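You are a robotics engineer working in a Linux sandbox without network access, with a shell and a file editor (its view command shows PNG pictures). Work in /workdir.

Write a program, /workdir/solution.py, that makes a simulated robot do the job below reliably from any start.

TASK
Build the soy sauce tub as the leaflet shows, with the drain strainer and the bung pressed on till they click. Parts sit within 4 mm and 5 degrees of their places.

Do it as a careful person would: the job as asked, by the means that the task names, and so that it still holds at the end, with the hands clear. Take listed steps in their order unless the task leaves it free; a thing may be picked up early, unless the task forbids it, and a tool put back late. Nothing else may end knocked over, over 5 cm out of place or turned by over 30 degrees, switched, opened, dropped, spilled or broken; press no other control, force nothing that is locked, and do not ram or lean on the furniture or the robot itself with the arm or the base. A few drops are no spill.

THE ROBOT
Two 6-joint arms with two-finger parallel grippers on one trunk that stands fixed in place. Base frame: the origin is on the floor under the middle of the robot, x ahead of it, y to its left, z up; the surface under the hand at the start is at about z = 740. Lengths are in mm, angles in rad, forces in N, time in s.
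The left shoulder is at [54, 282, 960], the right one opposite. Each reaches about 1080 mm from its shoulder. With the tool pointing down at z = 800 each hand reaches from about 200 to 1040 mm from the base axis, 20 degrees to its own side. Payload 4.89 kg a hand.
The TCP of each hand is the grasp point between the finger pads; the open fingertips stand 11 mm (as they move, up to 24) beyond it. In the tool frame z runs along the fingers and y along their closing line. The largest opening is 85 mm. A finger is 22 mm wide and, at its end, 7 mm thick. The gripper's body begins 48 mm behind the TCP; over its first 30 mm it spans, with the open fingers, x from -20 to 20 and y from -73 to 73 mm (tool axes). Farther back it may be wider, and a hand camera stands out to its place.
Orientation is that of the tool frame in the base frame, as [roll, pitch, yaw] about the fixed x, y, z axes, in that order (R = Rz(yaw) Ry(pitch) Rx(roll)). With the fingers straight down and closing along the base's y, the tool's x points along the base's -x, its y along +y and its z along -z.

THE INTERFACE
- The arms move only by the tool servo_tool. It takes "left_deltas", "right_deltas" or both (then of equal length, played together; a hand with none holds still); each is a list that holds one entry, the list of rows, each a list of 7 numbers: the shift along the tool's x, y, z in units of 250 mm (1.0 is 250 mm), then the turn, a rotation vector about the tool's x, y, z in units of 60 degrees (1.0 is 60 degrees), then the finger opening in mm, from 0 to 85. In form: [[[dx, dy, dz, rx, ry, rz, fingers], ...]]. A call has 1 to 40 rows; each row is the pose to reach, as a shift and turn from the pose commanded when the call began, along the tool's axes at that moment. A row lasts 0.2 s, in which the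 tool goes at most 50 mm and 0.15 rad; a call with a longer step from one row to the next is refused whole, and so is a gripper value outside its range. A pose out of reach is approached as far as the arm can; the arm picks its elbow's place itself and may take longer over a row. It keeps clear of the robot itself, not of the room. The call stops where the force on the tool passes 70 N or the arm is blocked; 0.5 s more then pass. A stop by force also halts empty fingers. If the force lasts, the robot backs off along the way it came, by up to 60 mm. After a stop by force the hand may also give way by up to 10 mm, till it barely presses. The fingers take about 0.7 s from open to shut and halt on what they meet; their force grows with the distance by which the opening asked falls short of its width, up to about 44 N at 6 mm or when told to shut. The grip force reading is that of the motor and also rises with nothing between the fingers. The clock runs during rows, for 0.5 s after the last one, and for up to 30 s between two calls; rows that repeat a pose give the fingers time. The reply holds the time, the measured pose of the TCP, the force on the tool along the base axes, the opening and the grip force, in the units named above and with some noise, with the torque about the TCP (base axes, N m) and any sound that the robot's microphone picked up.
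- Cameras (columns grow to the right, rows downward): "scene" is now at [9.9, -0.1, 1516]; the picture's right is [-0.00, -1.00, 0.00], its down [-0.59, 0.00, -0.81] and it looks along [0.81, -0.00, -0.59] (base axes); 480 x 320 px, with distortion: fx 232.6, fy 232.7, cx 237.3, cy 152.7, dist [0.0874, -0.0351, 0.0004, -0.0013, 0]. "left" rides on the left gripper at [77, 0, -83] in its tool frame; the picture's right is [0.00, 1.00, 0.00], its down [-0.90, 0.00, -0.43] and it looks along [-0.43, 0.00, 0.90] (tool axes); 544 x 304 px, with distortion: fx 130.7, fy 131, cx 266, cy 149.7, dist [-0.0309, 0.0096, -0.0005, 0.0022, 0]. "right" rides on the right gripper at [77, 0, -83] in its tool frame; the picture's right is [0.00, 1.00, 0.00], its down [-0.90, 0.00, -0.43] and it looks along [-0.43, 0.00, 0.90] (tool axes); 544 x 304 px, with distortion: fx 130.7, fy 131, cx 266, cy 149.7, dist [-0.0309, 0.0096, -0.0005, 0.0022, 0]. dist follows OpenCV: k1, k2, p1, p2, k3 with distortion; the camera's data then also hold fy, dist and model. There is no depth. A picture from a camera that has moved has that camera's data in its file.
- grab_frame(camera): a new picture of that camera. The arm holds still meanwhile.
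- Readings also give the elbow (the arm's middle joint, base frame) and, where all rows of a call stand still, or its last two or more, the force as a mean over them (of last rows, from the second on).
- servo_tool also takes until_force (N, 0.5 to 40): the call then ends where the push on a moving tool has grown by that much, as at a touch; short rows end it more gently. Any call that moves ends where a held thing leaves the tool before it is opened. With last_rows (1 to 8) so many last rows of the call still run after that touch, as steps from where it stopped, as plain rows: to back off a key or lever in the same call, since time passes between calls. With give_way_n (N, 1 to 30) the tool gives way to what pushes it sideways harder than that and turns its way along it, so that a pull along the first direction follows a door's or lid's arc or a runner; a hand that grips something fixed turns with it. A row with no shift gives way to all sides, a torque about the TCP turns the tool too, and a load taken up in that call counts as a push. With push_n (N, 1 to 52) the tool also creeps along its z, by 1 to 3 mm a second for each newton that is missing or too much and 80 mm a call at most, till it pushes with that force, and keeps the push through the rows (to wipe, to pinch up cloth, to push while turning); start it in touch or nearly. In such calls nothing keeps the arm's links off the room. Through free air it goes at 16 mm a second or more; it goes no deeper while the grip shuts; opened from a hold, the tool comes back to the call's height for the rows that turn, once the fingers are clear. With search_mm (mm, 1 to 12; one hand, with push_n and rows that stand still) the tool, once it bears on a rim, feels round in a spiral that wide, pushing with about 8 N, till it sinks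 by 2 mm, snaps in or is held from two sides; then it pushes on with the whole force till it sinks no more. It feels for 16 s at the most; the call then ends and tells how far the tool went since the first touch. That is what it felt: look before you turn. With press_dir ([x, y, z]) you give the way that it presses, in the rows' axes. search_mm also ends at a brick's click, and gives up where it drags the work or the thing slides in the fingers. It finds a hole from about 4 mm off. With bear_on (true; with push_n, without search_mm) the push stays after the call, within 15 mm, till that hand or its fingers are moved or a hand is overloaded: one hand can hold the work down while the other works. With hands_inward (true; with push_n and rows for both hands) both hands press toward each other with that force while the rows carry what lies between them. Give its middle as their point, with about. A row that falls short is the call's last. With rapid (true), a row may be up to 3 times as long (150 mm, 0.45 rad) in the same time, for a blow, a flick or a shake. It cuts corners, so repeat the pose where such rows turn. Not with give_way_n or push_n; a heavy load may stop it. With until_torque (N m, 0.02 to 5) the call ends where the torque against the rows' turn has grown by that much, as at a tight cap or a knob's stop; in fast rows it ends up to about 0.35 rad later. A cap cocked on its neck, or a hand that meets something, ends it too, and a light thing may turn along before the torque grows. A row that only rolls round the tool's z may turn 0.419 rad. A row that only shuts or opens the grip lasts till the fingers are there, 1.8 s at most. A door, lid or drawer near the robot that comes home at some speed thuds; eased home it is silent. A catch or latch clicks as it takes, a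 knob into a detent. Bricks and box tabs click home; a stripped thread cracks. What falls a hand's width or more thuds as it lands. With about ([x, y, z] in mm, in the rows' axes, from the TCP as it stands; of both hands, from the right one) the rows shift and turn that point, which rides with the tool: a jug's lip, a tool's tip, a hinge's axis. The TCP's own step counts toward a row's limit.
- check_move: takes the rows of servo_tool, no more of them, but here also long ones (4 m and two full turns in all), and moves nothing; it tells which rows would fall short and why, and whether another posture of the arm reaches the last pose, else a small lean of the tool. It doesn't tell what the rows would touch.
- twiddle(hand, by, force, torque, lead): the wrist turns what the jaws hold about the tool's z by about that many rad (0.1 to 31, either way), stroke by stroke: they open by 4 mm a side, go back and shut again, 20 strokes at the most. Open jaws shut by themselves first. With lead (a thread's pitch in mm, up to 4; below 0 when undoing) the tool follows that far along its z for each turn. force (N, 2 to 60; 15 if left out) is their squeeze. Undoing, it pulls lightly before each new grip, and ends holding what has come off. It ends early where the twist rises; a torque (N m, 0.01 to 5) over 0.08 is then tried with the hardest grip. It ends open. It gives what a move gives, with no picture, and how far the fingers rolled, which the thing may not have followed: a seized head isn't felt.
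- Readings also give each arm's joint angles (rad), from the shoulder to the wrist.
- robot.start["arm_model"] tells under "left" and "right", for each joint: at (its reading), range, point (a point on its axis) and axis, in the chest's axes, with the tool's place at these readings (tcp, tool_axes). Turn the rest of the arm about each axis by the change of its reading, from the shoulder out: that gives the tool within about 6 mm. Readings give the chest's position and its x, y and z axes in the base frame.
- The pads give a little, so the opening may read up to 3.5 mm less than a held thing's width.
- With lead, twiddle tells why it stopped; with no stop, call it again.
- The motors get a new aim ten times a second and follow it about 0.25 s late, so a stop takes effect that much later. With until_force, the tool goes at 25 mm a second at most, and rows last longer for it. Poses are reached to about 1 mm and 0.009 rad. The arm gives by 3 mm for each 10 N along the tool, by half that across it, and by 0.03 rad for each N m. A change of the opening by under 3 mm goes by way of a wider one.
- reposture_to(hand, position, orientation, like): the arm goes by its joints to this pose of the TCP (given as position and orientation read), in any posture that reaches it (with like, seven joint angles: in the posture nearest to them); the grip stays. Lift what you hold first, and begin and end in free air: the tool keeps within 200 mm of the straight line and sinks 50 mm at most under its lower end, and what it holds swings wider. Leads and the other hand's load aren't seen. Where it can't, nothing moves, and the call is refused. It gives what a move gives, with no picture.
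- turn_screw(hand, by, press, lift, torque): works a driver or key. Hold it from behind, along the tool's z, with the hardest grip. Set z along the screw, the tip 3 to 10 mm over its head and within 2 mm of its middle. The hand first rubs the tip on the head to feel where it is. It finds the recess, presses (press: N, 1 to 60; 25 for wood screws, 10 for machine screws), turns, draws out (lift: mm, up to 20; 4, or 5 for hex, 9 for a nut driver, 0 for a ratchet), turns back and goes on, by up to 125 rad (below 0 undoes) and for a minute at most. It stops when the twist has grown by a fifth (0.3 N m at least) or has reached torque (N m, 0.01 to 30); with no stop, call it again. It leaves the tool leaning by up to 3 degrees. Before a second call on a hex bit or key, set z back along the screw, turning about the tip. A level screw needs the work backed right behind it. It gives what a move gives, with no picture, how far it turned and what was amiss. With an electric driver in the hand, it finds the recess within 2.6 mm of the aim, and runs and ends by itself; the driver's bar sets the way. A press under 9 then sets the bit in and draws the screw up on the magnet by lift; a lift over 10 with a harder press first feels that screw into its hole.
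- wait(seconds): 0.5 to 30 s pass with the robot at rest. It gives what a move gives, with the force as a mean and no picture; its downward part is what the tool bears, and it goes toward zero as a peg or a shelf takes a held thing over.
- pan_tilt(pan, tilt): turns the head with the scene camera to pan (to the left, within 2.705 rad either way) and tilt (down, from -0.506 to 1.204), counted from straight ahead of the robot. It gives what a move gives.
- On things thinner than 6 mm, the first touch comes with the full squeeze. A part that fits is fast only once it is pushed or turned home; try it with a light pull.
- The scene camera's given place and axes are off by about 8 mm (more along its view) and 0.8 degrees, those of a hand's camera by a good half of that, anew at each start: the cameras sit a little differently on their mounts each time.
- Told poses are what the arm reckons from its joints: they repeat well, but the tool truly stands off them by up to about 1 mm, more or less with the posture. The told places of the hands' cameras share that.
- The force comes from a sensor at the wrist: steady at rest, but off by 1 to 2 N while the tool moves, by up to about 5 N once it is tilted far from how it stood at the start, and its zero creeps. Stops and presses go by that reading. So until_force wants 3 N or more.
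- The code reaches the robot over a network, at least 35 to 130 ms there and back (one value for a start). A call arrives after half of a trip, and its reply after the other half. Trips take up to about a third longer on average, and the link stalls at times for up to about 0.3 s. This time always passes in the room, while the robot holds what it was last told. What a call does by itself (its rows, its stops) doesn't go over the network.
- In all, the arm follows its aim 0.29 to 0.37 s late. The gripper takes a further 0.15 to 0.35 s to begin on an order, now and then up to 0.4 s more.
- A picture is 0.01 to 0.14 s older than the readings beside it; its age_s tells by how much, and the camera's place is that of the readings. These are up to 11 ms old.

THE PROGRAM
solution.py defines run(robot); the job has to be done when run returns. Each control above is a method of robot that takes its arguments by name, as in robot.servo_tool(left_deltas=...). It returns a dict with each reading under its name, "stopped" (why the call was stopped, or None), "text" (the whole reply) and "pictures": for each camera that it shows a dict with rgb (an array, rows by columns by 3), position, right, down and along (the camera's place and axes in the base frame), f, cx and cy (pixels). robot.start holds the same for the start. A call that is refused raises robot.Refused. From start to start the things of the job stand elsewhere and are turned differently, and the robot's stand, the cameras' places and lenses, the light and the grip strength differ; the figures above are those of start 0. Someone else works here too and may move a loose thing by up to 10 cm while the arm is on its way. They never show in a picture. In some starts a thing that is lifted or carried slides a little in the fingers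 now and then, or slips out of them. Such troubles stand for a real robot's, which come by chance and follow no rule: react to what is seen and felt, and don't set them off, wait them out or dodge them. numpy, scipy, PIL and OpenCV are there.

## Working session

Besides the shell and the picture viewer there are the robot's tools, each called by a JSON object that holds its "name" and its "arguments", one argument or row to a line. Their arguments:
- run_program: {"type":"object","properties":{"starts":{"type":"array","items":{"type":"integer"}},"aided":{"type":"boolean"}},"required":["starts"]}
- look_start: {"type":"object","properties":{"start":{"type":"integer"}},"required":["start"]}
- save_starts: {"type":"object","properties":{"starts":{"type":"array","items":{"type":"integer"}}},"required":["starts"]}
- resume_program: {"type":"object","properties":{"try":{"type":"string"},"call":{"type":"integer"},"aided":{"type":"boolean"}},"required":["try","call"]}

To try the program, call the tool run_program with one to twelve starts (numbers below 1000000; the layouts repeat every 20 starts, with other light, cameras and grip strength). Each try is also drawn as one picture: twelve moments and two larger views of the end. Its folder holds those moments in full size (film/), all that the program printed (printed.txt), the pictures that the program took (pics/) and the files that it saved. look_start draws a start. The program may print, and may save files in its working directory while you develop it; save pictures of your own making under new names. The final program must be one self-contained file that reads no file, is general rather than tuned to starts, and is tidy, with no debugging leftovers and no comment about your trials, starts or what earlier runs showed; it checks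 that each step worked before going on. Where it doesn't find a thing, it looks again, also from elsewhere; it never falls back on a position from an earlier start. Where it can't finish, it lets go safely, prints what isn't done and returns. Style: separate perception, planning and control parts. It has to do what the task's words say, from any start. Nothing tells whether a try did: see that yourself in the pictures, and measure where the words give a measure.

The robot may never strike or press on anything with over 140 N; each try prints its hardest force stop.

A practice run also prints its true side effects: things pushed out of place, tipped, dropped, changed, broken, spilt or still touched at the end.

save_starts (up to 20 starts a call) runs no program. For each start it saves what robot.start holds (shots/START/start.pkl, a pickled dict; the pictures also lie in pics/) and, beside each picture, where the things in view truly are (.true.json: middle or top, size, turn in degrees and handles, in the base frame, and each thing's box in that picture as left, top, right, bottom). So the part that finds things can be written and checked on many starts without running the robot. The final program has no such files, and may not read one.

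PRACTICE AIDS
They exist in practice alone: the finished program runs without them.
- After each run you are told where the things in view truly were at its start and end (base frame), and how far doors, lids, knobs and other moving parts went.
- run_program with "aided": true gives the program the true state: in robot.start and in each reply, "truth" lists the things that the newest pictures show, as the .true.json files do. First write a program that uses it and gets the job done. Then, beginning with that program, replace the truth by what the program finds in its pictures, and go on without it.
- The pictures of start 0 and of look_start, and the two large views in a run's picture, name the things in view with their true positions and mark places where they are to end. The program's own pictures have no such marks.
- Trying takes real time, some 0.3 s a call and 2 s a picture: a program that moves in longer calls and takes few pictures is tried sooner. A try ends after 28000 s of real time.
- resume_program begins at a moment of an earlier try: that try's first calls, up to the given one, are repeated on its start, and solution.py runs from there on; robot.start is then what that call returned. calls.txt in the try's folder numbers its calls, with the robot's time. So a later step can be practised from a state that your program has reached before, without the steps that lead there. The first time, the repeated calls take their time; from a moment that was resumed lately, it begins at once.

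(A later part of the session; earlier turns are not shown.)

```bash
cd /workdir; cat src/a_head.py src/b_kit.py
```

```text
"""Builds the soy sauce tub of the leaflet with two arms.

The file has five parts: geometry, the shapes of the kit, perception, planning and control, and the job
itself. Lengths are in mm, forces in N and angles in degrees; poses are 4 x 4 matrices.
"""
import functools
import itertools
import re

import cv2
import numpy as np
from scipy import fft, ndimage
from scipy.optimize import linear_sum_assignment
from scipy.spatial.transform import Rotation


# ======================================================================================================
# Geometry
# ======================================================================================================

def shift(x=0.0, y=0.0, z=0.0):
    pose = np.eye(4)
    pose[:3, 3] = x, y, z
    return pose


def turn(x=0.0, y=0.0, z=0.0):
    """The turn with this rotation vector."""
    pose = np.eye(4)
    pose[:3, :3] = Rotation.from_rotvec([x, y, z], degrees=True).as_matrix()
    return pose


def nudge(six):
    return shift(*six[:3]) @ turn(*six[3:])


def inverse(pose):
    result = np.eye(4)
    result[:3, :3] = pose[:3, :3].T
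    result[:3, 3] = -pose[:3, :3].T @ pose[:3, 3]
    return result


def apply(pose, points):
    return np.asarray(points, float) @ pose[:3, :3].T + pose[:3, 3]


def apply_all(poses, points):
    return points @ poses[:, :3, :3].transpose(0, 2, 1) + poses[:, None, :3, 3]


def rotation_vector(pose):
    return Rotation.from_matrix(pose[:3, :3]).as_rotvec(degrees=True)


def difference(first, second):
    """The six numbers that nudge the first pose onto the second."""
    step = inverse(first) @ second
    return np.r_[step[:3, 3], rotation_vector(step)]


def blend(first, second, share):
    return first @ nudge(share * difference(first, second))


def heading(pose):
    return np.degrees(np.arctan2(pose[1, 0], pose[0, 0]))


def tilt(pose):
    return np.degrees(np.arccos(np.clip(pose[2, 2], -1, 1)))


def wrapped(angle, period=360.0):
    return (angle + period / 2) % period - period / 2


def upright(x, y, z, yaw=0.0):
    return shift(x, y, z) @ turn(z=yaw)


def raised(pose, height):
    return shift(z=height) @ pose


def unit(vectors):
    return vectors / np.maximum(np.linalg.norm(vectors, axis=-1, keepdims=True), 1e-9)


def scattered(points, count):
    """So many of the points, far from each other."""
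    chosen, distances = [], np.linalg.norm(points - points.mean(0), axis=1)
    for _ in range(count):
        chosen.append(points[distances.argmax()])
        distances = np.minimum(distances if len(chosen) > 1 else np.inf, np.linalg.norm(points - chosen[-1], axis=1))
    return np.array(chosen)


def around(point, reach):
    """The square area (x0, x1, y0, y1) round the point."""
    return point[0] - reach, point[0] + reach, point[1] - reach, point[1] + reach


def circle(radius, corners=32):
    angles = np.arange(corners) * 2 * np.pi / corners
    return radius * np.c_[np.cos(angles), np.sin(angles)]


def rectangle(x0, x1, y0, y1):
    return np.array([(x0, y0), (x1, y0), (x1, y1), (x0, y1)], float)


def at_height(polygon, z):
    return np.c_[polygon, np.full(len(polygon), float(z))]


class Block:
    """A convex solid between two counter-clockwise polygons with as many corners each."""

    def __init__(self, polygon, z0, z1, top=None, pose=np.eye(4)):
        self.low = apply(pose, at_height(polygon, z0))
        self.high = apply(pose, at_height(polygon if top is None else top, z1))
        self.sides = unit(np.cross(np.roll(self.low, -1, 0) - self.low, self.high - self.low))
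        self.up = pose[:3, 2]
        self.normals = np.vstack([self.sides, -self.up, self.up])
        self.offsets = np.sum(self.normals * np.vstack([self.low, self.low[0], self.high[0]]), 1)

    def edges(self):
        """Each edge as its two ends and the normals of the two faces that meet in it."""
        for i, side in enumerate(self.sides):
            j = (i + 1) % len(self.sides)
            yield self.low[i], self.low[j], side, -self.up
            yield self.high[i], self.high[j], side, self.up
            yield self.low[j], self.high[j], side, self.sides[j]

    def depth(self, points):
        """How far the points lie inside; negative outside."""
        return np.min(self.offsets - points @ self.normals.T, axis=-1)

    def skin(self, spacing):
        """Points over the whole surface, about that far apart."""
        def patch(a, b, c, d):
            u = np.linspace(0, 1, 2 + int(max(np.linalg.norm(b - a), np.linalg.norm(d - c)) / spacing))
            v = np.linspace(0, 1, 2 + int(max(np.linalg.norm(c - a), np.linalg.norm(d - b)) / spacing))
            near, far = a + np.outer(u, b - a), c + np.outer(u, d - c)
            return (near + v[:, None, None] * (far - near)).reshape(-1, 3)

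        low, high, count = self.low, self.high, len(self.low)
        patches = [patch(low[i - 1], low[i], high[i - 1], high[i]) for i in range(count)]
        patches += [patch(cap[i], cap[i + 1], cap[-1 - i], cap[-2 - i])
                    for cap in (low, high) for i in range((count - 1) // 2)]
        points = np.vstack(patches)
        return points[np.unique(np.round(points / spacing * 1.5), axis=0, return_index=True)[1]]

    def hides(self, points, eye):
        """Which of the points this solid hides from the eye."""
        room = self.offsets - 0.15 - points @ self.normals.T
        rate = (eye - points) @ self.normals.T
        cross = room / np.where(np.abs(rate) < 1e-9, 1e-9, rate)
        enter = np.where(rate <= -1e-9, cross, 0).max(1)
        leave = np.where(rate > -1e-9, cross, 1).min(1)
        return np.maximum(enter, 0) < np.minimum(leave, 1)


def box(x0, x1, y0, y1, z0, z1):
    return Block(rectangle(x0, x1, y0, y1), z0, z1)


def cylinder(radius, z0, z1, top_radius=None, pose=np.eye(4)):
    return Block(circle(radius), z0, z1, circle(top_radius or radius), pose)


def ring(inner, outer, z0, z1, pose=np.eye(4), pieces=32):
    inside, outside = circle(inner, pieces), circle(outer, pieces)
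    return [Block(np.array([inside[i - 1], outside[i - 1], outside[i], inside[i]]), z0, z1, pose=pose)
            for i in range(pieces)]


class Shape:
    """A rigid thing as points along its edges: those of its blocks, and outlines that lie on its faces.

    An outline is (polygon, pose, contrast), counter-clockwise in the x-y plane of its pose and seen from
    +z. Its contrast is 1 where it is darker inside, -1 where it is brighter inside and 0 where unknown.
    """

    def __init__(self, blocks=(), outlines=(), hidden=(), spacing=2.0):
        self.blocks, self.shown = list(blocks) + list(hidden), len(blocks)
        rows = []

        def add(start, end, first, second, smooth, contrast):
            length = np.linalg.norm(end - start)
            count = max(1, int(round(length / spacing)))
            margin = 1.2 / length if length > 6 and count > 1 else 0.5 / count
            for share in np.linspace(margin, 1 - margin, count):
                rows.append(np.r_[start + share * (end - start), (end - start) / length, first, second,
                                  smooth, contrast])

        for block in blocks:
            for start, end, first, second in block.edges():
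                add(start, end, first, second, first @ second > 0.88, 0)
        for polygon, pose, contrast in outlines:
            corners = apply(pose, at_height(polygon, 0))
            for start, end in zip(corners, np.roll(corners, -1, 0)):
                add(start, end, pose[:3, 2], pose[:3, 2], False, contrast)
        rows = np.array(rows)
        points, first, second = rows[:, :3], rows[:, 6:9], rows[:, 9:12]
        joined = np.zeros(len(rows), bool)
        for block in self.blocks:
            joined |= block.depth(points + 0.3 * first - 0.1 * second) > 0.02
            joined |= block.depth(points + 0.3 * second - 0.1 * first) > 0.02
        rows = rows[~joined]
        self.points, self.tangents, self.first, self.second = np.split(rows[:, :12], 4, axis=1)
        self.smooth, self.contrast = rows[:, 12] > 0, rows[:, 13]
        self.radius = np.linalg.norm(self.points, axis=1).max()
        self.bounds = box(*np.c_[self.points.min(0) - 0.5, self.points.max(0) + 0.5].ravel())

    def visible(self, eye):
        """Which edge points show from this place in the shape's own frame."""
        sight = unit(eye - self.points)
        first, second = np.sum(sight * self.first, 1), np.sum(sight * self.second, 1)
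        seen = np.where(self.smooth, first * second < 0, np.maximum(first, second) > 0.05)
        for block in self.blocks:
            seen[seen] = ~block.hides(self.points[seen], eye)
        return seen


# ======================================================================================================
# The hand and the kit
# ======================================================================================================

CAMERA, PADS = np.array([77.0, 0.0, -83.0, 1.0]), shift(z=14)


def finger_length(gap):
    """How far the fingertips stand beyond the TCP at this opening."""
    return np.interp(gap, [0, 10, 20, 30, 40, 50, 60, 70, 85], [24, 24, 23.5, 22.6, 21.4, 19.9, 17.9, 15.5, 11])


def gripper_blocks(gap, spare=0.0):
    """The gripper in the tool's frame, with its fingers oversize by `spare`."""
    half, tip = gap / 2, finger_length(gap)
    blocks = [box(-21, 21, -64 - gap / 8, 64 + gap / 8, -140, -46)]
    for pose in (turn(), turn(z=180)):
        pad = rectangle(-11 - spare, 11 + spare, half - spare / 3, half + 8 + 2 * spare)
        blocks.append(Block(pad, -48, tip + spare, pose=pose))
        blocks.append(Block(rectangle(-21, 21, max(half - 25, 0), half + 45), -48, tip - 36,
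                            rectangle(-15, 15, half + 1, half + 22), pose))
    return blocks


@functools.cache
def hand_skin(gap, coarseness=1):
    """Points on the gripper, its camera and the wrist, in the tool's frame."""
    body, *fingers = gripper_blocks(gap)
    bulk = [body, box(38, 105, -18, 18, -115, -73), Block(circle(42, 12), -250, -74)]
    return np.vstack([block.skin(spacing * coarseness)
                      for blocks, spacing in ((fingers[::2], 3.5), (fingers[1::2], 7), (bulk, 11)) for block in blocks])


def droop(middle, angle, swivel=0.0):
    """In the tool's frame: the turn about the pads of a hoop, with its middle there, that hangs from its wall."""
    return PADS @ turn(np.sign(middle[1]) * angle, swivel) @ inverse(PADS)


class Grip:
    """Ways to hold a part across one width: the tool's poses in the part's frame, and how ill each holds.
    Fingers that hold the part stop at the gap `least` or before."""

    def __init__(self, width, tools, costs, room, least=None):
        self.width, self.tools, self.costs = width, np.array(tools), np.array(costs, float)
        self.opening, self.release = round(width + room), round(width + 7)
        self.least = least or max(width - 3.5, width / 2)


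def from_above(width, low, middle=(0, 0), headings=range(0, 360, 15), room=14, max_lean=50):
    """Grips on an upright part: the fingers close round `middle` along one of the headings, and their tips go
    no lower than `low`. The hand may lean about the closing line."""
    tools, costs = [], []
    for lean, heading_ in itertools.product(range(-max_lean, max_lean + 1, 5), headings):
        back = finger_length(width) - (9 - 11 * abs(np.sin(np.radians(lean)))) / np.cos(np.radians(lean))
        tools.append(upright(*middle, low + 9, heading_ - 90) @ turn(y=180 + lean) @ shift(z=-back))
        costs.append(max(65 - np.linalg.norm((tools[-1] @ CAMERA)[:2] - middle), 0) / 3)
    return Grip(width, tools, costs, room)


def from_all_round(skin, width, line, headings=(0,)):
    """Grips from every side on a part with that skin: the fingers close along the y axis of the pose `line`,
    which may be turned by the headings about the part's z. The more of the pads bears, the better they hold."""
    tools, costs, tip = [], [], finger_length(width)
    for flip, angle, depth in itertools.product((0, 180), range(0, 360, 10), (9, 6, 3, 0, -3, -6, -9)):
        tool = line @ turn(z=flip) @ turn(y=angle) @ shift(z=depth - tip)
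        x, y, z = apply(inverse(tool), skin).T
        between = y[(np.abs(x) < 11) & (z < tip) & (z > tip - 30) & (np.abs(y) < width / 2 + 12)]
        bearing = min(np.sum(between > width / 2 - 2), np.sum(between < 2 - width / 2))
        if bearing >= 5 and np.abs(between).max() < width / 2 + 1.5:
            tools += [turn(z=heading_) @ tool for heading_ in headings]
            costs += [20 + 150 / np.sqrt(bearing)] * len(headings)
    return Grip(width, tools, costs, 16)


def rough_grips(kind, pose):
    """Grips from above on a part at that pose, which needn't be square to its faces: it may turn as the fingers
    close. The places where the two pads bear have to lie about opposite each other."""
    skin, found = apply(pose, kind.fine_skin), {}
    ways = [turn(z=yaw) @ turn(y=180 + lean) @ turn(x=cant)
            for yaw in HALF_ROUND for lean in range(-45, 46, 15) for cant in (-15, 0, 15)]
    for spot, way in itertools.product(apply(pose, scattered(kind.core, 16)), ways):
        local = (skin - spot) @ way[:3, :3]
        local = local[np.all(np.abs(local) < (11, 40, 35), 1)]
        for depth in (1, 6):
            between = local[local[:, 2] < depth]
            if len(between) < 20:
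                continue
            low, high = between[:, 1].min(), between[:, 1].max()
            first, second = between[between[:, 1] < low + 1.2][:, ::2], between[between[:, 1] > high - 1.2][:, ::2]
            slant = np.linalg.norm(np.maximum(0, np.maximum(first.min(0) - second.max(0), second.min(0) - first.max(0))))
            width = 4 * int((high - low) / 4 + 0.9)
            if slant < 0.4 * width and width < 60 and all(np.any((np.abs(pad[:, 0]) < 8) & (pad[:, 1] < depth - 4))
                                                          for pad in (first, second)):
                tool = inverse(pose) @ shift(*spot) @ way @ shift(0, (low + high) / 2, depth - finger_length(width))
                cost = (50 + 60 * slant / width + 200 / np.sqrt(min(len(first), len(second)))
                        + np.linalg.norm(spot - apply(pose, kind.middle)) / 5)
                found.setdefault(width, []).extend([(tool, cost), (tool @ turn(z=180), cost)])
    return [Grip(width, *zip(*options), 10, min(4, width / 3)) for width, options in found.items()]


class Kind:
    """A sort of thing. The origin of a part is on the face that it rests on when built in.

    symmetry is the least turn about z that leaves it the same, 0 for a round part; height is that of its
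    origin above the tray, as it is laid out. grips are those for the upright part. For a fallen one, lines
    are the arguments of further grips, and rests the turns in which it may be laid down to be gripped anew.
    """

    def __init__(self, name, shape, colour, symmetry, height=0.0, grips=(), lines=(), rests=(turn(),), flips=()):
        self.name, self.shape, self.colour, self.symmetry = name, shape, colour, symmetry
        self.laid_out, self.grips, self.lines = shift(z=height), list(grips), lines
        self.skin = np.vstack([block.skin(5) for block in shape.blocks])
        self.middle = (self.skin.min(0) + self.skin.max(0)) / 2
        self.core = np.vstack([0.5 * (corners + corners.mean(0)) for block in shape.blocks[:shape.shown]
                               for corners in [np.vstack([block.low, block.high])]])
        self.flips = [shift(*self.middle) @ flip @ shift(*-self.middle) for flip in (turn(), *flips)]
        self.rests = [self.resting(rest) for rest in rests]

    def fine_skin(self):
        return np.vstack([block.skin(2) for block in self.shape.blocks])

    def all_grips(self):
        return self.grips + [from_all_round(self.fine_skin, *line) for line in self.lines]

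    def resting(self, pose):
        """The pose, shifted so that the part's middle is over the origin and its lowest point at height 0."""
        centred = shift(*-apply(pose, self.middle)) @ pose
        return raised(centred, -apply(centred, self.skin)[:, 2].min())

    def is_alike(self, pose, other, distance=4.0, angle=5.0):
        """Whether two poses of the part are that near each other, as far as its symmetry lets one tell."""
        step = inverse(other) @ pose
        spin = abs(wrapped(heading(step), self.symmetry)) if self.symmetry else 0
        return np.linalg.norm(apply(step, self.middle) - self.middle) < distance and max(tilt(step), spin) < angle


class Thing:
    """One thing: where it was last seen, the kind of thing that carries it and the step that built it in."""

    def __init__(self, kind, pose, on=None):
        self.kind, self.pose, self.on, self.step = kind, pose, on, None

    @property
    def middle(self):
        return apply(self.pose, self.kind.middle)

    @property
    def stands(self):
        return tilt(self.pose) < 3

    @property
    def racked(self):
        return self.kind is STAVE and self.on is STAVE_TRAY and self.stands


TABLE, TRAY = 740.0, 750.0
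BOARD_TOP, DRUM_TOP, STAVE_STEP, STAVE_TOP = 14.0, 72.0, 82.0, 110.0
SLOT_RADIUS, DISH_PLACE, DRUM_RADIUS, SPIGOT_HEIGHT = 64.0, -124.7, 83.0, 44.0
GROOVES, GROOVE_TOP = (30.0, 125.0), 24.0
ALL_ROUND, HALF_ROUND = range(0, 360, 15), range(0, 180, 15)
ALONG_X, ALONG_Z = turn(z=90), turn(x=90)

# Colours as the mean and the spread of tint, coolness and lightness, counted from those of the drum's top.
TEAL = (-0.316, 0.22, 0.41), (0.035, 0.05, 0.25)
PINE = (-0.142, 0.01, 0.5), (0.025, 0.05, 0.3)
YELLOW_WOOD = (-0.088, -0.135, 0.02), (0.028, 0.07, 0.36)
ORANGE_WOOD = (-0.046, -0.075, 0.0), (0.034, 0.08, 0.42)
RED_WOOD = (0.0, 0.04, -0.15), (0.028, 0.1, 0.42)
DARK_WOOD = (0.005, 0.11, -0.52), (0.05, 0.14, 0.4)
STEEL = (-0.145, 0.2, 0.35), (0.025, 0.11, 0.32)
CHINA = (-0.132, 0.245, 0.55), (0.02, 0.06, 0.3)
COPPER = (0.01, -0.38, -0.2), (0.045, 0.2, 0.34)


def slot_pose(angle):
    """Where a stave stands in the tub; angle 0 is opposite the spigot."""
    return turn(z=angle) @ shift(SLOT_RADIUS, 0, DRUM_TOP)


def rack_places(tray):
    """Where the staves are laid out in the grooves of their tray."""
    return [tray @ shift(x, y, GROOVE_TOP) for x in GROOVES for y in range(-120, 121, 48)]


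def stave_section(radius):
    """A stave's cross-section where its outer face has this radius in the tub."""
    angles = np.linspace(-1, 1, 5) * (np.radians(15) - 0.5 / radius)
    return np.vstack([(-5.5, -15.1), radius * np.c_[np.cos(angles), np.sin(angles)] - (SLOT_RADIUS, 0), (-5.5, 15.1)])


def hoop(name, radius, height, low):
    """A hoop is held by its wall."""
    grips = [from_above(3, low, radius * point, (angle, angle + 180), 10, 20)
             for angle, point in zip(ALL_ROUND, circle(1, len(ALL_ROUND)))]
    return Kind(name, Shape(ring(radius - 1, radius + 1, 0, height), spacing=4), COPPER, 0, 0, grips,
                [(3, shift(0, radius, height / 2), ALL_ROUND)])


TABLE_TOP = box(570, 990, -670, 550, 700, TABLE)
MORTISES = [(rectangle(-5.5, 5.5, -10.5, 10.5), slot_pose(angle), 1) for angle in range(0, 360, 30)]
SPIGOT_HOLE = (rectangle(-7, 7, -7, 7), shift(-DRUM_RADIUS, 0, SPIGOT_HEIGHT) @ turn(y=-90), 1)
MORTISE_RING = Shape(outlines=MORTISES, spacing=2.5)
TUB_FRONT = Shape([box(-161, -60, -89, 89, 0, BOARD_TOP)], [SPIGOT_HOLE],
                  [box(-100, 89, -89.5, 89.5, 0, BOARD_TOP + 0.5), cylinder(DRUM_RADIUS, BOARD_TOP, DRUM_TOP)], spacing=3)

TUB = Kind("tub bottom", Shape([box(-161, 89, -89, 89, 0, BOARD_TOP), cylinder(DRUM_RADIUS, BOARD_TOP, DRUM_TOP),
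                                cylinder(8, DRUM_TOP, 81)] + ring(22.6, 25.4, BOARD_TOP, 20, shift(DISH_PLACE), 16),
                               MORTISES + [SPIGOT_HOLE], spacing=3), RED_WOOD, 360)
BOARD = Shape([box(-165, 165, -145, 145, 0, 10)], spacing=7)
STAVE_TRAY = Kind("stave tray", Shape(BOARD.blocks
                                      + [box(x + side - 4, x + side + 4, -145, 145, 10, GROOVE_TOP)
                                         for x in GROOVES for side in (-9.75, 9.75)], spacing=7), PINE, 360)
HOOP_TRAY = Kind("hoop tray", Shape([box(-164, 164, -144, 144, 0, 10), box(-25, 25, -73, -65, 10, 18),
                                     box(-25, 25, -103, -95, 10, 18)] + ring(7, 12, 10, 28, shift(-100, -85), 12),
                                    spacing=5), PINE, 360)
TRAYS = STAVE_TRAY, HOOP_TRAY

STAVE = Kind("stave", Shape([Block(stave_section(74), 0, STAVE_STEP), Block(stave_section(69.3), STAVE_STEP, STAVE_TOP),
                             box(-5, 5, -10, 10, -14, 0)]),
             YELLOW_WOOD, 360, 14, [from_above(11, STAVE_STEP + 3, headings=(0, 180), room=13)],
             [(11, shift(z=97) @ ALONG_X), (34.6, shift(0, 0, 97))]
             + [line for z in (25, 65) for line in ((15.7, shift(2.15, 0, z) @ ALONG_X), (36.8, shift(3, 0, z)))],
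             (turn(y=-90), turn(y=90)), (turn(x=180), turn(y=180), turn(z=180)))
STRAINER = Kind("drain strainer", Shape([cylinder(18, 0, 22), cylinder(18, 22, 27.5, 14.5)],
                                        [(circle(8.5, 16), turn(x=180), 0)]),
                STEEL, 0, 0, [from_above(36, 4)],
                [(36, shift(z=12), HALF_ROUND), (27.5, shift(z=13.75) @ ALONG_Z)], (turn(), turn(y=90)),
                (turn(x=180), turn(x=90), turn(y=90)))
DISH = Kind("drip dish", Shape([cylinder(19, 0, 14, 24)], [(circle(21.5), shift(z=14), 0)]),
            CHINA, 0, 0, [from_above(48, 6.5)], [(48, shift(z=10), HALF_ROUND)], (turn(), turn(y=60)), (turn(x=180),))
SPIGOT = Kind("spigot", Shape([box(-48, 0, -11, 11, -10, 10), box(0, 30, -6.5, 6.5, -6.5, 6.5)],
                              [(circle(5.5, 16), shift(-20, 0, 10), 1)]),
              DARK_WOOD, 360, 18.2, [from_above(22, -7, (-28, 0), (90, 270))],
              [line for x in (-34, -16) for line in ((22, shift(x)), (20, shift(x) @ ALONG_Z))],
              (turn(), turn(y=-90), turn(x=90), turn(x=-90), turn(x=180)), (turn(x=90), turn(x=180), turn(x=-90)))
KEY = Kind("spigot key", Shape([box(-5, 5, -16, 16, 0, 18), cylinder(4.8, -18, 0)]),
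           DARK_WOOD, 180, 18, [from_above(10, 3, headings=(0, 180)), from_above(32, 3, headings=(90, 270))],
           [(32, shift(z=9)), (10, shift(z=9) @ ALONG_X)], (turn(y=90), turn(x=90)))
BROAD_HOOP = hoop("broad hoop", 77, 26, 9)
NARROW_HOOP = hoop("narrow hoop", 72.5, 16, 6)
HOOPS = BROAD_HOOP, NARROW_HOOP
LID = Kind("lid", Shape([cylinder(55, -6, 0), cylinder(70, 0, 8), box(36, 48, -45, 45, 8, 26),
                         box(-48, -36, -45, 45, 8, 26)], [(circle(9, 16), shift(z=8), 0)], spacing=3),
           ORANGE_WOOD, 180, 6, [from_above(12, 11, (x, 0), (0, 180)) for x in (-42, 42)],
           [(12, shift(42, y, 18) @ ALONG_X, (0, 180)) for y in (-28, 0, 28)])
BUNG = Kind("bung", Shape([cylinder(8, -12, 0), cylinder(14, 0, 15.5), cylinder(14, 15.5, 18.5, 8)]),
            DARK_WOOD, 0, 12, [from_above(28, 4)],
            [(28, shift(z=8), HALF_ROUND), (30.5, shift(z=3.25) @ ALONG_Z)], (turn(), turn(y=90)), (turn(x=180),))
PARTS = {LID: 1, BROAD_HOOP: 1, NARROW_HOOP: 1, DISH: 1, BUNG: 1, SPIGOT: 1, STRAINER: 1, KEY: 1, STAVE: 12}
```

```bash
cd /workdir; sed -n 1,400p src/c_see.py
```

```text
# ======================================================================================================
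# Perception
# ======================================================================================================

def log_colour(rgb):
    """Tint, coolness and lightness; the first two change little with the shading."""
    return np.log(rgb + 0.02) @ np.float32([[1, 0, 0], [-1.5, -1.25, 1], [0.5, 1, 0]])


class Camera:
    """What is learnt about a hand's camera: how far it sits off its told place, and how it shows the drum."""

    def __init__(self):
        self.mount_error = np.zeros(6)
        self.drum_colour, self.colour_doubt = np.array([0.14, -0.2, -0.9]), np.array([0.05, 0.1, 0.2])


class View:
    """One picture of a hand's camera, with where the camera and the tool were."""

    def __init__(self, picture, tool, gap, camera):
        self.rgb = np.asarray(picture["rgb"], np.float32) / 255
        self.light = self.rgb ** 2.2
        self.told = shift(*picture["position"])
        axes = np.array([picture["right"], picture["down"], picture["along"]], float).T
        self.told[:3, :3] = Rotation.from_matrix(axes).as_matrix()
        self.focal = np.array([picture["f"], picture.get("fy", picture["f"])])
        self.middle = np.array([picture["cx"], picture["cy"]]) - 0.5
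        self.distortion = np.asarray(picture.get("dist", np.zeros(5)), float)
        self.tool, self.gripper = tool, gripper_blocks(gap, 1.5)
        self.camera = camera

    @property
    def pose(self):
        return self.told @ nudge(self.camera.mount_error)

    def pixels(self, points):
        """Where points given in the camera's frame fall in the picture."""
        depth = np.maximum(points[..., 2], 1e-3)
        x, y = np.clip(points[..., 0] / depth, -3, 3), np.clip(points[..., 1] / depth, -3, 3)
        k1, k2, p1, p2, k3 = self.distortion
        r2 = x * x + y * y
        radial = 1 + r2 * (k1 + r2 * (k2 + r2 * k3))
        bent = np.stack([x * radial + 2 * p1 * x * y + p2 * (r2 + 2 * x * x),
                         y * radial + p1 * (r2 + 2 * y * y) + 2 * p2 * x * y], -1)
        return bent * self.focal + self.middle

    def project(self, points):
        return self.pixels(apply(inverse(self.pose), points))

    def shows(self, points, border=4):
        """Which points of the base frame are in the picture and not behind the gripper."""
        pixels = self.project(points)
        seen = np.all((pixels > border) & (pixels < np.array(self.rgb.shape[1::-1]) - 1 - border), -1)
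        to_tool = inverse(self.tool)
        local, eye = apply(to_tool, points), apply(to_tool, self.pose[:3, 3])
        for block in self.gripper:
            seen[seen] = ~block.hides(local[seen], eye)
        return seen

    def colour(self, points):
        pixels = self.project(np.asarray(points, float)).astype(np.float32).reshape(1, -1, 2)
        return cv2.remap(self.rgb, pixels, None, cv2.INTER_LINEAR)[0]

    def likeness(self, rgb, colour):
        """From 0 to 1: how well these samples of the picture go with the colour."""
        off = log_colour(rgb) - np.float32(self.camera.drum_colour + colour[0])
        return 1 / (1 + (off ** 2 @ np.float32(np.hypot(colour[1], self.camera.colour_doubt) ** -2) / 6) ** 2)


def unscreened(points, eye, screens, seen):
    """Takes from the points marked as seen those that lie behind one of the screens: (shape, pose)."""
    for shape, pose in screens:
        back = inverse(pose)
        local, local_eye = apply(back, points), apply(back, eye)
        behind = seen & shape.bounds.hides(local, local_eye)
        if behind.any():
            seen[behind] = ~np.any([block.hides(local[behind], local_eye) for block in shape.blocks], 0)
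    return seen


class Edges:
    """The edges of one picture that lie near those of a shape, searched across them."""

    STEP = 0.25

    def __init__(self, view, shape, pose, reach, screens=()):
        """pose is the shape's pose in the base frame, reach the search distance in pixels; screens are
        (shape, pose) of other things that may stand in the way."""
        camera = view.pose
        world = apply(pose, shape.points)
        seen = shape.visible(apply(inverse(pose), camera[:3, 3]))
        seen[seen] = view.shows(world[seen])
        seen = unscreened(world, camera[:3, 3], screens, seen)
        self.view, self.index, self.points = view, np.flatnonzero(seen), shape.points[seen]
        self.found, self.across = np.zeros((0, 2)), np.zeros((0, 2))
        self.weight, self.strength = np.zeros(0), np.zeros(0)
        if seen.any():
            self._search(shape, inverse(camera) @ pose, reach)

    def _search(self, shape, in_camera, reach):
        view = self.view
        pixels = view.pixels(apply(in_camera, self.points))
        along = view.pixels(apply(in_camera, self.points + shape.tangents[self.index])) - pixels
        scale = np.linalg.norm(along, axis=1)
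        along = unit(along)
        self.across = np.c_[-along[:, 1], along[:, 0]]
        offsets = np.arange(-reach - 1, reach + 1.01, self.STEP)
        profile = 0
        for side in (-0.7, 0, 0.7):
            grid = (pixels + side * along)[:, None] + offsets[None, :, None] * self.across[:, None]
            profile = profile + cv2.remap(view.light, grid.astype(np.float32), None, cv2.INTER_CUBIC) / 3
        slope, offsets = profile[:, 6:] - profile[:, :-6], offsets[3:-3]
        slope = slope / (np.maximum(profile.mean(1, keepdims=True), 0) + 0.004) ** 0.55
        strength = np.linalg.norm(slope, axis=2)
        strength[shape.contrast[self.index, None] * slope.sum(2) < 0] = 0
        inner = strength[:, 1:-1]
        peaks = (inner >= strength[:, :-2]) & (inner > strength[:, 2:])
        merit = np.sqrt(inner) * peaks * np.exp(-0.5 * (offsets[1:-1] / (0.8 * reach)) ** 2)
        rows, best = np.arange(len(pixels)), merit.argmax(1) + 1
        before, peak, after = (strength[rows, best + k] for k in (-1, 0, 1))
        fine = np.clip(0.5 * (before - after) / np.minimum(before - 2 * peak + after, -1e-9), -1, 1)
        self.found = pixels + (offsets[best] + self.STEP * fine)[:, None] * self.across
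        self.strength = peak * (merit.max(1) > 0)
        self.weight = np.clip((self.strength - 0.03) / 0.15, 0, 1) * np.minimum(1, 2 * scale)

    def misses(self, in_camera):
        """How far, in pixels, the shape's edges lie from those found, with the shape at this pose."""
        return np.sum((self.view.pixels(apply(in_camera, self.points)) - self.found) * self.across, 1)


def solve(residuals, start, spread, weights, softness):
    """Robust Gauss-Newton on pixel misses, with a Gaussian prior of that spread round zero."""
    values = np.array(start, float)
    for _ in range(4):
        misses = residuals(values)
        slopes = np.array([(residuals(values + 0.01 * step) - misses) / 0.01 for step in np.eye(len(values))])
        trust = weights / (1 + (misses / softness) ** 2) ** 2 / 0.6 ** 2
        normal = (slopes * trust) @ slopes.T + np.diag(spread ** -2.0)
        values -= np.linalg.solve(normal, (slopes * trust) @ misses + values / spread ** 2)
    return values


class Fit:
    """The result of laying a shape onto pictures: of `count` edge points in view, they bear out the share `support`."""

    def __init__(self, pose, support, count=0):
        self.pose, self.support, self.count = pose, support, count


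def best_of(fits):
    return max(fits, key=lambda fit: fit.support, default=Fit(None, 0.0))


def fit_shape(shape, views, pose, spread, reaches=(3, 2, 1.5), screens=(), about=None):
    """Refines the shape's pose. spread is how far it may be off in the six directions of its own frame, or
    of the frame `about`; reaches are the search distances in pixels, one for each round.

    Neighbouring edge points share their errors, so those of one picture count as 80 at most.
    """
    about, spread = pose if about is None else about, np.asarray(spread, float)
    free, within = spread > 0, inverse(about) @ pose
    to_camera = [inverse(view.pose) for view in views]

    def placed(values):
        six = np.zeros(6)
        six[free] = values
        return about @ nudge(six) @ within

    def residuals(values):
        now = placed(values)
        return np.concatenate([edge.misses(frame @ now) for edge, frame in zip(edges, to_camera)])

    values = np.zeros(free.sum())
    for reach in reaches:
        edges = [Edges(view, shape, placed(values), reach, screens) for view in views]
        if sum(len(edge.weight) for edge in edges) < 12:
            return Fit(pose, 0.0)
        weights = np.concatenate([edge.weight / max(1, edge.weight.sum() / 80) for edge in edges])
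        values = solve(residuals, values, spread[free], weights, 0.6 * reach)
    strong = np.concatenate([edge.strength for edge in edges]) > 0.05
    return Fit(placed(values), np.mean(strong & (np.abs(residuals(values)) < 0.7)), len(strong))


def chart(views, corner, size, cell, z, colour):
    """The views laid on the level plane at height z; what truly lies at that height adds up over the views.

    Gives the edges, as complex numbers with twice the edge's direction as their angle, and the likeness to
    the colour.
    """
    coarse = np.array(size) // 4
    x, y = (corner[k] + cell * (4 * np.arange(coarse[k]) + 1.5) for k in (0, 1))
    grid = np.stack([*np.meshgrid(x, y, indexing="ij"), np.full(coarse, z)], -1)
    edges, weights = np.zeros(size, np.complex64), np.full(size, 0.02, np.float32)
    likeness = weights * np.float32(np.log(0.1))
    for view in views:
        sight = view.pose[:3, 3] - grid
        distance = np.linalg.norm(sight, axis=-1)
        detail = view.focal[0] * sight[..., 2] / distance ** 2
        seen = view.shows(grid.reshape(-1, 3)).reshape(coarse) & (sight[..., 2] > 40)
        weight = cv2.erode((seen * np.minimum(detail, 0.4) ** 2).astype(np.float32), None)
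        pixels, weight, detail = (cv2.resize(layer.astype(np.float32), size[::-1])
                                  for layer in (view.project(grid), weight, detail))
        flat = cv2.GaussianBlur(cv2.remap(view.rgb, pixels, None, cv2.INTER_LINEAR), None, 0.7)
        slope = (cv2.Sobel(flat, -1, 0, 1) + 1j * cv2.Sobel(flat, -1, 1, 0)) / 8
        faint = 0.035 * np.clip(detail * cell, 0.3, 1.5)
        edges += weight * np.sum(slope ** 2, -1) / (np.sum(np.abs(slope) ** 2, -1) + faint ** 2)
        likeness += weight * np.log(0.1 + view.likeness(flat, colour))
        weights += weight
    return ndimage.gaussian_filter(edges / weights, 0.8), np.exp(likeness / weights) - 0.1


def propose(shape, colour, rest, symmetry, views, area, count):
    """Likely poses of a shape that lies as `rest` says, turned about z and shifted within the area
    (x0, x1, y0, y1), as (score, pose), best first. Only its level edges that show from above count."""
    points = apply(rest, shape.points)
    tangents, outward = (vectors @ rest[:3, :3].T for vectors in (shape.tangents, shape.first + shape.second))
    level = shape.visible(apply(inverse(rest), [0, 0, 1e5])) & (np.abs(tangents[:, 2]) < 0.4)
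    heights = points[level, 2]
    points, tangents, outward = (rows[level, 0] + 1j * rows[level, 1] for rows in (points, tangents, outward))
    outward = (np.abs(outward) > 0.3) * np.exp(1j * np.angle(outward))
    radius = np.abs(points).max() + 5
    cell = float(np.clip(radius / 45, 1.5, 3.0))
    corner = np.array(area[::2]) - radius
    size = tuple(4 * fft.next_fast_len(int((area[k + 1] - area[k] + 2 * radius) / cell / 4) + 1) for k in (0, 2))

    def spectrum(places, values):
        cells, pattern = np.round(places / cell), np.zeros(size, np.complex64)
        np.add.at(pattern, (cells.real.astype(int), cells.imag.astype(int)), values)
        return np.conj(fft.fft2(pattern))

    layers = np.round((heights.max() - heights) / 9)
    layers = [layers == layer for layer in np.unique(layers) if np.mean(layers == layer) > 0.08]
    charts = [[fft.fft2(image) for image in chart(views, corner, size, cell, heights[layer].mean(), colour)]
              for layer in layers]
    best, best_yaw = np.full(size, -np.inf), np.zeros(size)
    for yaw in np.linspace(0, symmetry, 1 + int(np.radians(symmetry) * radius / (2.5 * cell)), endpoint=False):
        spin, total = np.exp(1j * np.radians(yaw)), 0
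        for layer, (edges, likeness) in zip(layers, charts):
            rim, out = points[layer] * spin, outward[layer] * spin
            total = total + edges * spectrum(rim, -(tangents[layer] * spin) ** 2)
            total = total + likeness * spectrum(np.r_[rim - 2 * out, rim + 4 * out], np.r_[abs(out), -0.6 * abs(out)])
        score = fft.ifft2(total).real / np.sum(layers)
        best_yaw[score > best] = yaw
        best = np.maximum(best, score)
    places = corner + cell * np.argwhere(best == ndimage.maximum_filter(best, 9))
    places = places[np.all((places >= area[::2]) & (places <= area[1::2]), 1)]
    cells = tuple(np.round((places - corner) / cell).astype(int).T)
    return [(best[cells][k], upright(*places[k], 0, best_yaw[cells][k]) @ rest)
            for k in np.argsort(-best[cells])[:count]]


def calibrate(views, tub):
    """Finds how a camera truly sits on its mount, from views of the bare tub bottom from several sides.

    Writes that and the drum's colour into the views' camera, and returns the fit of the tub.
    """
    camera = views[0].camera
    spread = np.array([5, 5, 8, 0.6, 0.6, 0.6, 12, 12, 0.6, 4])

    def placed(values):
        return tub @ upright(*values[6:])

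    def residuals(values):
        return np.concatenate([edge.misses(inverse(edge.view.told @ nudge(values[:6])) @ placed(values))
                               for edge in edges])

    def fit_alone(view):
        fits = []
        for offset in sorted(itertools.product(range(-18, 19, 9), range(-18, 19, 9), (0, -12, 12)), key=np.linalg.norm):
            start = shift(*view.pose[:3, :3] @ offset) @ tub
            fits.append(fit_shape(TUB.shape, [view], start, (8, 8, 8, 0.7, 0.7, 2), (7, 4, 2.5, 1.5)))
            if fits[-1].support > 0.75:
                break
        note("alone", len(fits), best_of(fits).support)
        return best_of(fits).pose

    values, poses = np.r_[camera.mount_error, np.zeros(4)], [fit_alone(view) for view in views]
    for softness in (2.0, 0.8, 0.5):
        edges = [Edges(view, MORTISE_RING, pose, 2) for view, pose in zip(views, poses)]
        weights = np.concatenate([edge.weight for edge in edges])
        for factor in (3, 1):
            values = solve(residuals, values, spread, weights, factor * softness)
        camera.mount_error, poses = values[:6], [placed(values)] * len(views)
    spots = apply(placed(values), at_height(np.vstack([circle(25), circle(45)]), DRUM_TOP))
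    camera.drum_colour = np.median(log_colour(np.vstack([view.colour(spots)[view.shows(spots)] for view in views])), 0)
    camera.colour_doubt = np.zeros(3)
    return Fit(placed(values), np.mean(np.abs(residuals(values)) < 0.7))


def face_front(views, tub):
    """The tub's pose turned on by whole slots, till the long end of its board is where the pictures show it."""
    poses = [tub @ turn(z=angle) for angle in range(0, 360, 30)]
    fits = [fit_shape(TUB_FRONT, views, pose, (0.5, 0.5, 0, 0, 0, 0.3), (2, 1.5)) for pose in poses]
    supports = [fit.support * fit.count / (fit.count + 20) for fit in fits]
    note("front", np.argmax(supports), np.array(supports) * 100)
    return Fit(upright(*tub[:2, 3], TABLE, heading(poses[np.argmax(supports)])), max(supports))


def nearest_views(views, point, count, showing_only=True, within=np.inf):
    def distance(view):
        return np.linalg.norm(view.pose[:3, 3] - point)

    return sorted((view for view in views if distance(view) < within and (not showing_only or view.shows(point[None])[0])),
                  key=distance)[:count]


def colour_match(kind, pose, views, screens=()):
    """How well the pictures show the part's colour where its body would be."""
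    points, matches = apply(pose, kind.core), []
    for view in views:
        seen = unscreened(points, view.pose[:3, 3], screens, view.shows(points))
        matches += list(view.likeness(view.colour(points), kind.colour)[seen])
    return np.mean(matches) if matches else 0.0


def clash(kind, pose, shape, other_pose):
    """Whether the part would share room with the other shape."""
    if np.linalg.norm(pose[:3, 3] - other_pose[:3, 3]) > kind.shape.radius + shape.radius:
        return False
    step = inverse(other_pose) @ pose
    for body, points in ((shape, apply(step, kind.core)), (kind.shape, apply(inverse(step), shape.points[::4]))):
        if np.mean(np.max([block.depth(points) for block in body.blocks], 0) > -1) > 0.2:
            return True
    return False


def examine(kind, pose, views, screens, spread=(3, 3, 0.3, 0, 0, 4), trust=0.0):
    """Fits the part to the pictures near that pose; spread is about its middle, along level axes that share its
    heading. Of the support, no more than the share `trust` counts where the colour is wrong."""
    about = upright(*apply(pose, kind.middle), heading(pose))
    fit = fit_shape(kind.shape, views, pose, spread, screens=screens, about=about)
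    fit.support *= min(1.0, trust + colour_match(kind, fit.pose, views, screens) / 0.6)
    return fit


def examine_held(kind, pose, view, screens, doubt):
    """Fits a part that should be at that pose in the fingers, but may have slid, swivelled or drooped there.
    doubt is 1 for a part that stood upright when it was gripped, more for others."""
    pads, hangs, in_hand = view.tool @ PADS, kind in HOOPS, inverse(view.tool) @ pose
    spread = np.array([doubt, 0.3, 0.7 * doubt, 3 if hangs else 0.4, 0.6 * doubt, 0.5])
    best = fit_shape(kind.shape, [view], pose, spread, screens=screens, about=pads)
    note("in hand", best.support, difference(pose, best.pose))
    if hangs:
        guesses = [(0, angle, swivel) for angle in (3, 6, 10, 14, 19, 25) for swivel in (0, -5, 5)]
    else:
        guesses = [(sag, 0, swivel) for sag in (0, 4, 8, 13) for swivel in (0, -4, 4, -9, 9) if best.support < 0.65]
    bar = best.support + (0.03 if hangs else 0.12)
    for sag, angle, swivel in guesses:
        slid = raised(view.tool @ droop(in_hand[:3, 3], angle, swivel) @ in_hand, -sag)
        fit = fit_shape(kind.shape, [view], slid, (2.5, 0.6, 2.5, 3 if hangs else 1, 3, 1), screens=screens, about=pads)
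        if fit.support > bar:
            best, bar = fit, fit.support
    if guesses:
        note("SLID?", best.support, difference(pose, best.pose))
    return best


class Clues:
    """What one picture shows of a missing part, beyond what the known things account for.

    Its layers are pictures without distortion: the depth of the known things, the odds that a pixel shows the
    part and not them, and the edges, as complex numbers with twice the edge's direction as their angle.
    """

    def __init__(self, view, colour, things):
        self.size = np.array(view.rgb.shape[1::-1])
        pixels = np.dstack(np.meshgrid(*map(np.arange, self.size)))
        self.rays = np.dstack([(pixels - view.middle) / view.focal, np.ones(self.size[::-1])]).astype(np.float32)
        self.to_camera, self.eye = inverse(view.pose), view.pose[:3, 3]
        self.lens = np.c_[np.diag(view.focal), view.middle + 0.5].astype(np.float32)
        rgb = cv2.remap(view.rgb, view.pixels(self.rays).astype(np.float32), None, cv2.INTER_LINEAR, borderValue=np.nan)
        self.depths = np.where(np.isnan(rgb[..., 0]), 0, 3000).astype(np.float32)
        rgb = np.nan_to_num(rgb)
        for block in view.gripper:
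            self.depths[self._draw(block, view.tool)] = 0
        colours, indices = [colour, TEAL], np.uint8(self._draw(TABLE_TOP, np.eye(4)))
        for thing in things:
            for count, block in enumerate(thing.kind.shape.blocks):
                shade = DARK_WOOD if thing.kind.colour is PINE and count else thing.kind.colour
                colours += [shade] * (shade not in colours)
                indices[self._draw(block, thing.pose)] = colours.index(shade)
        known = np.max([view.likeness(rgb, shade) * cv2.dilate(np.uint8(indices == index), np.ones((5, 5)))
                        for index, shade in enumerate(colours)], 0)
        self.odds = cv2.GaussianBlur(np.log((0.1 + view.likeness(rgb, colour)) / (0.1 + np.maximum(known, 0.2))), None, 0.7)
        slope = (cv2.Sobel(rgb, -1, 1, 0) + 1j * cv2.Sobel(rgb, -1, 0, 1)) / 8 / (rgb + 0.15)
        self.edges = ndimage.gaussian_filter(-np.sum(slope ** 2, -1) / (np.sum(np.abs(slope) ** 2, -1) + 0.06 ** 2), 0.8)

    def _draw(self, block, pose):
        """Puts the block into the depths; gives the pixels where it is in front."""
        step, front = self.to_camera @ pose, np.zeros(self.depths.shape, bool)
        corners = apply(step, np.vstack([block.low, block.high]))
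        pixels = (corners / np.maximum(corners[:, 2:], 1e-3)) @ self.lens.T
        low, high = np.clip([pixels.min(0), pixels.max(0) + 1], 0, self.size).astype(int)
        window = np.s_[low[1]:high[1], low[0]:high[0]]
        normals = block.normals @ step[:3, :3].T
        rates = np.tensordot(np.float32(normals), self.rays[window], (1, 2)) + np.float32(1e-9)
        cross = np.float32(block.offsets + normals @ step[:3, 3])[:, None, None] / rates
```

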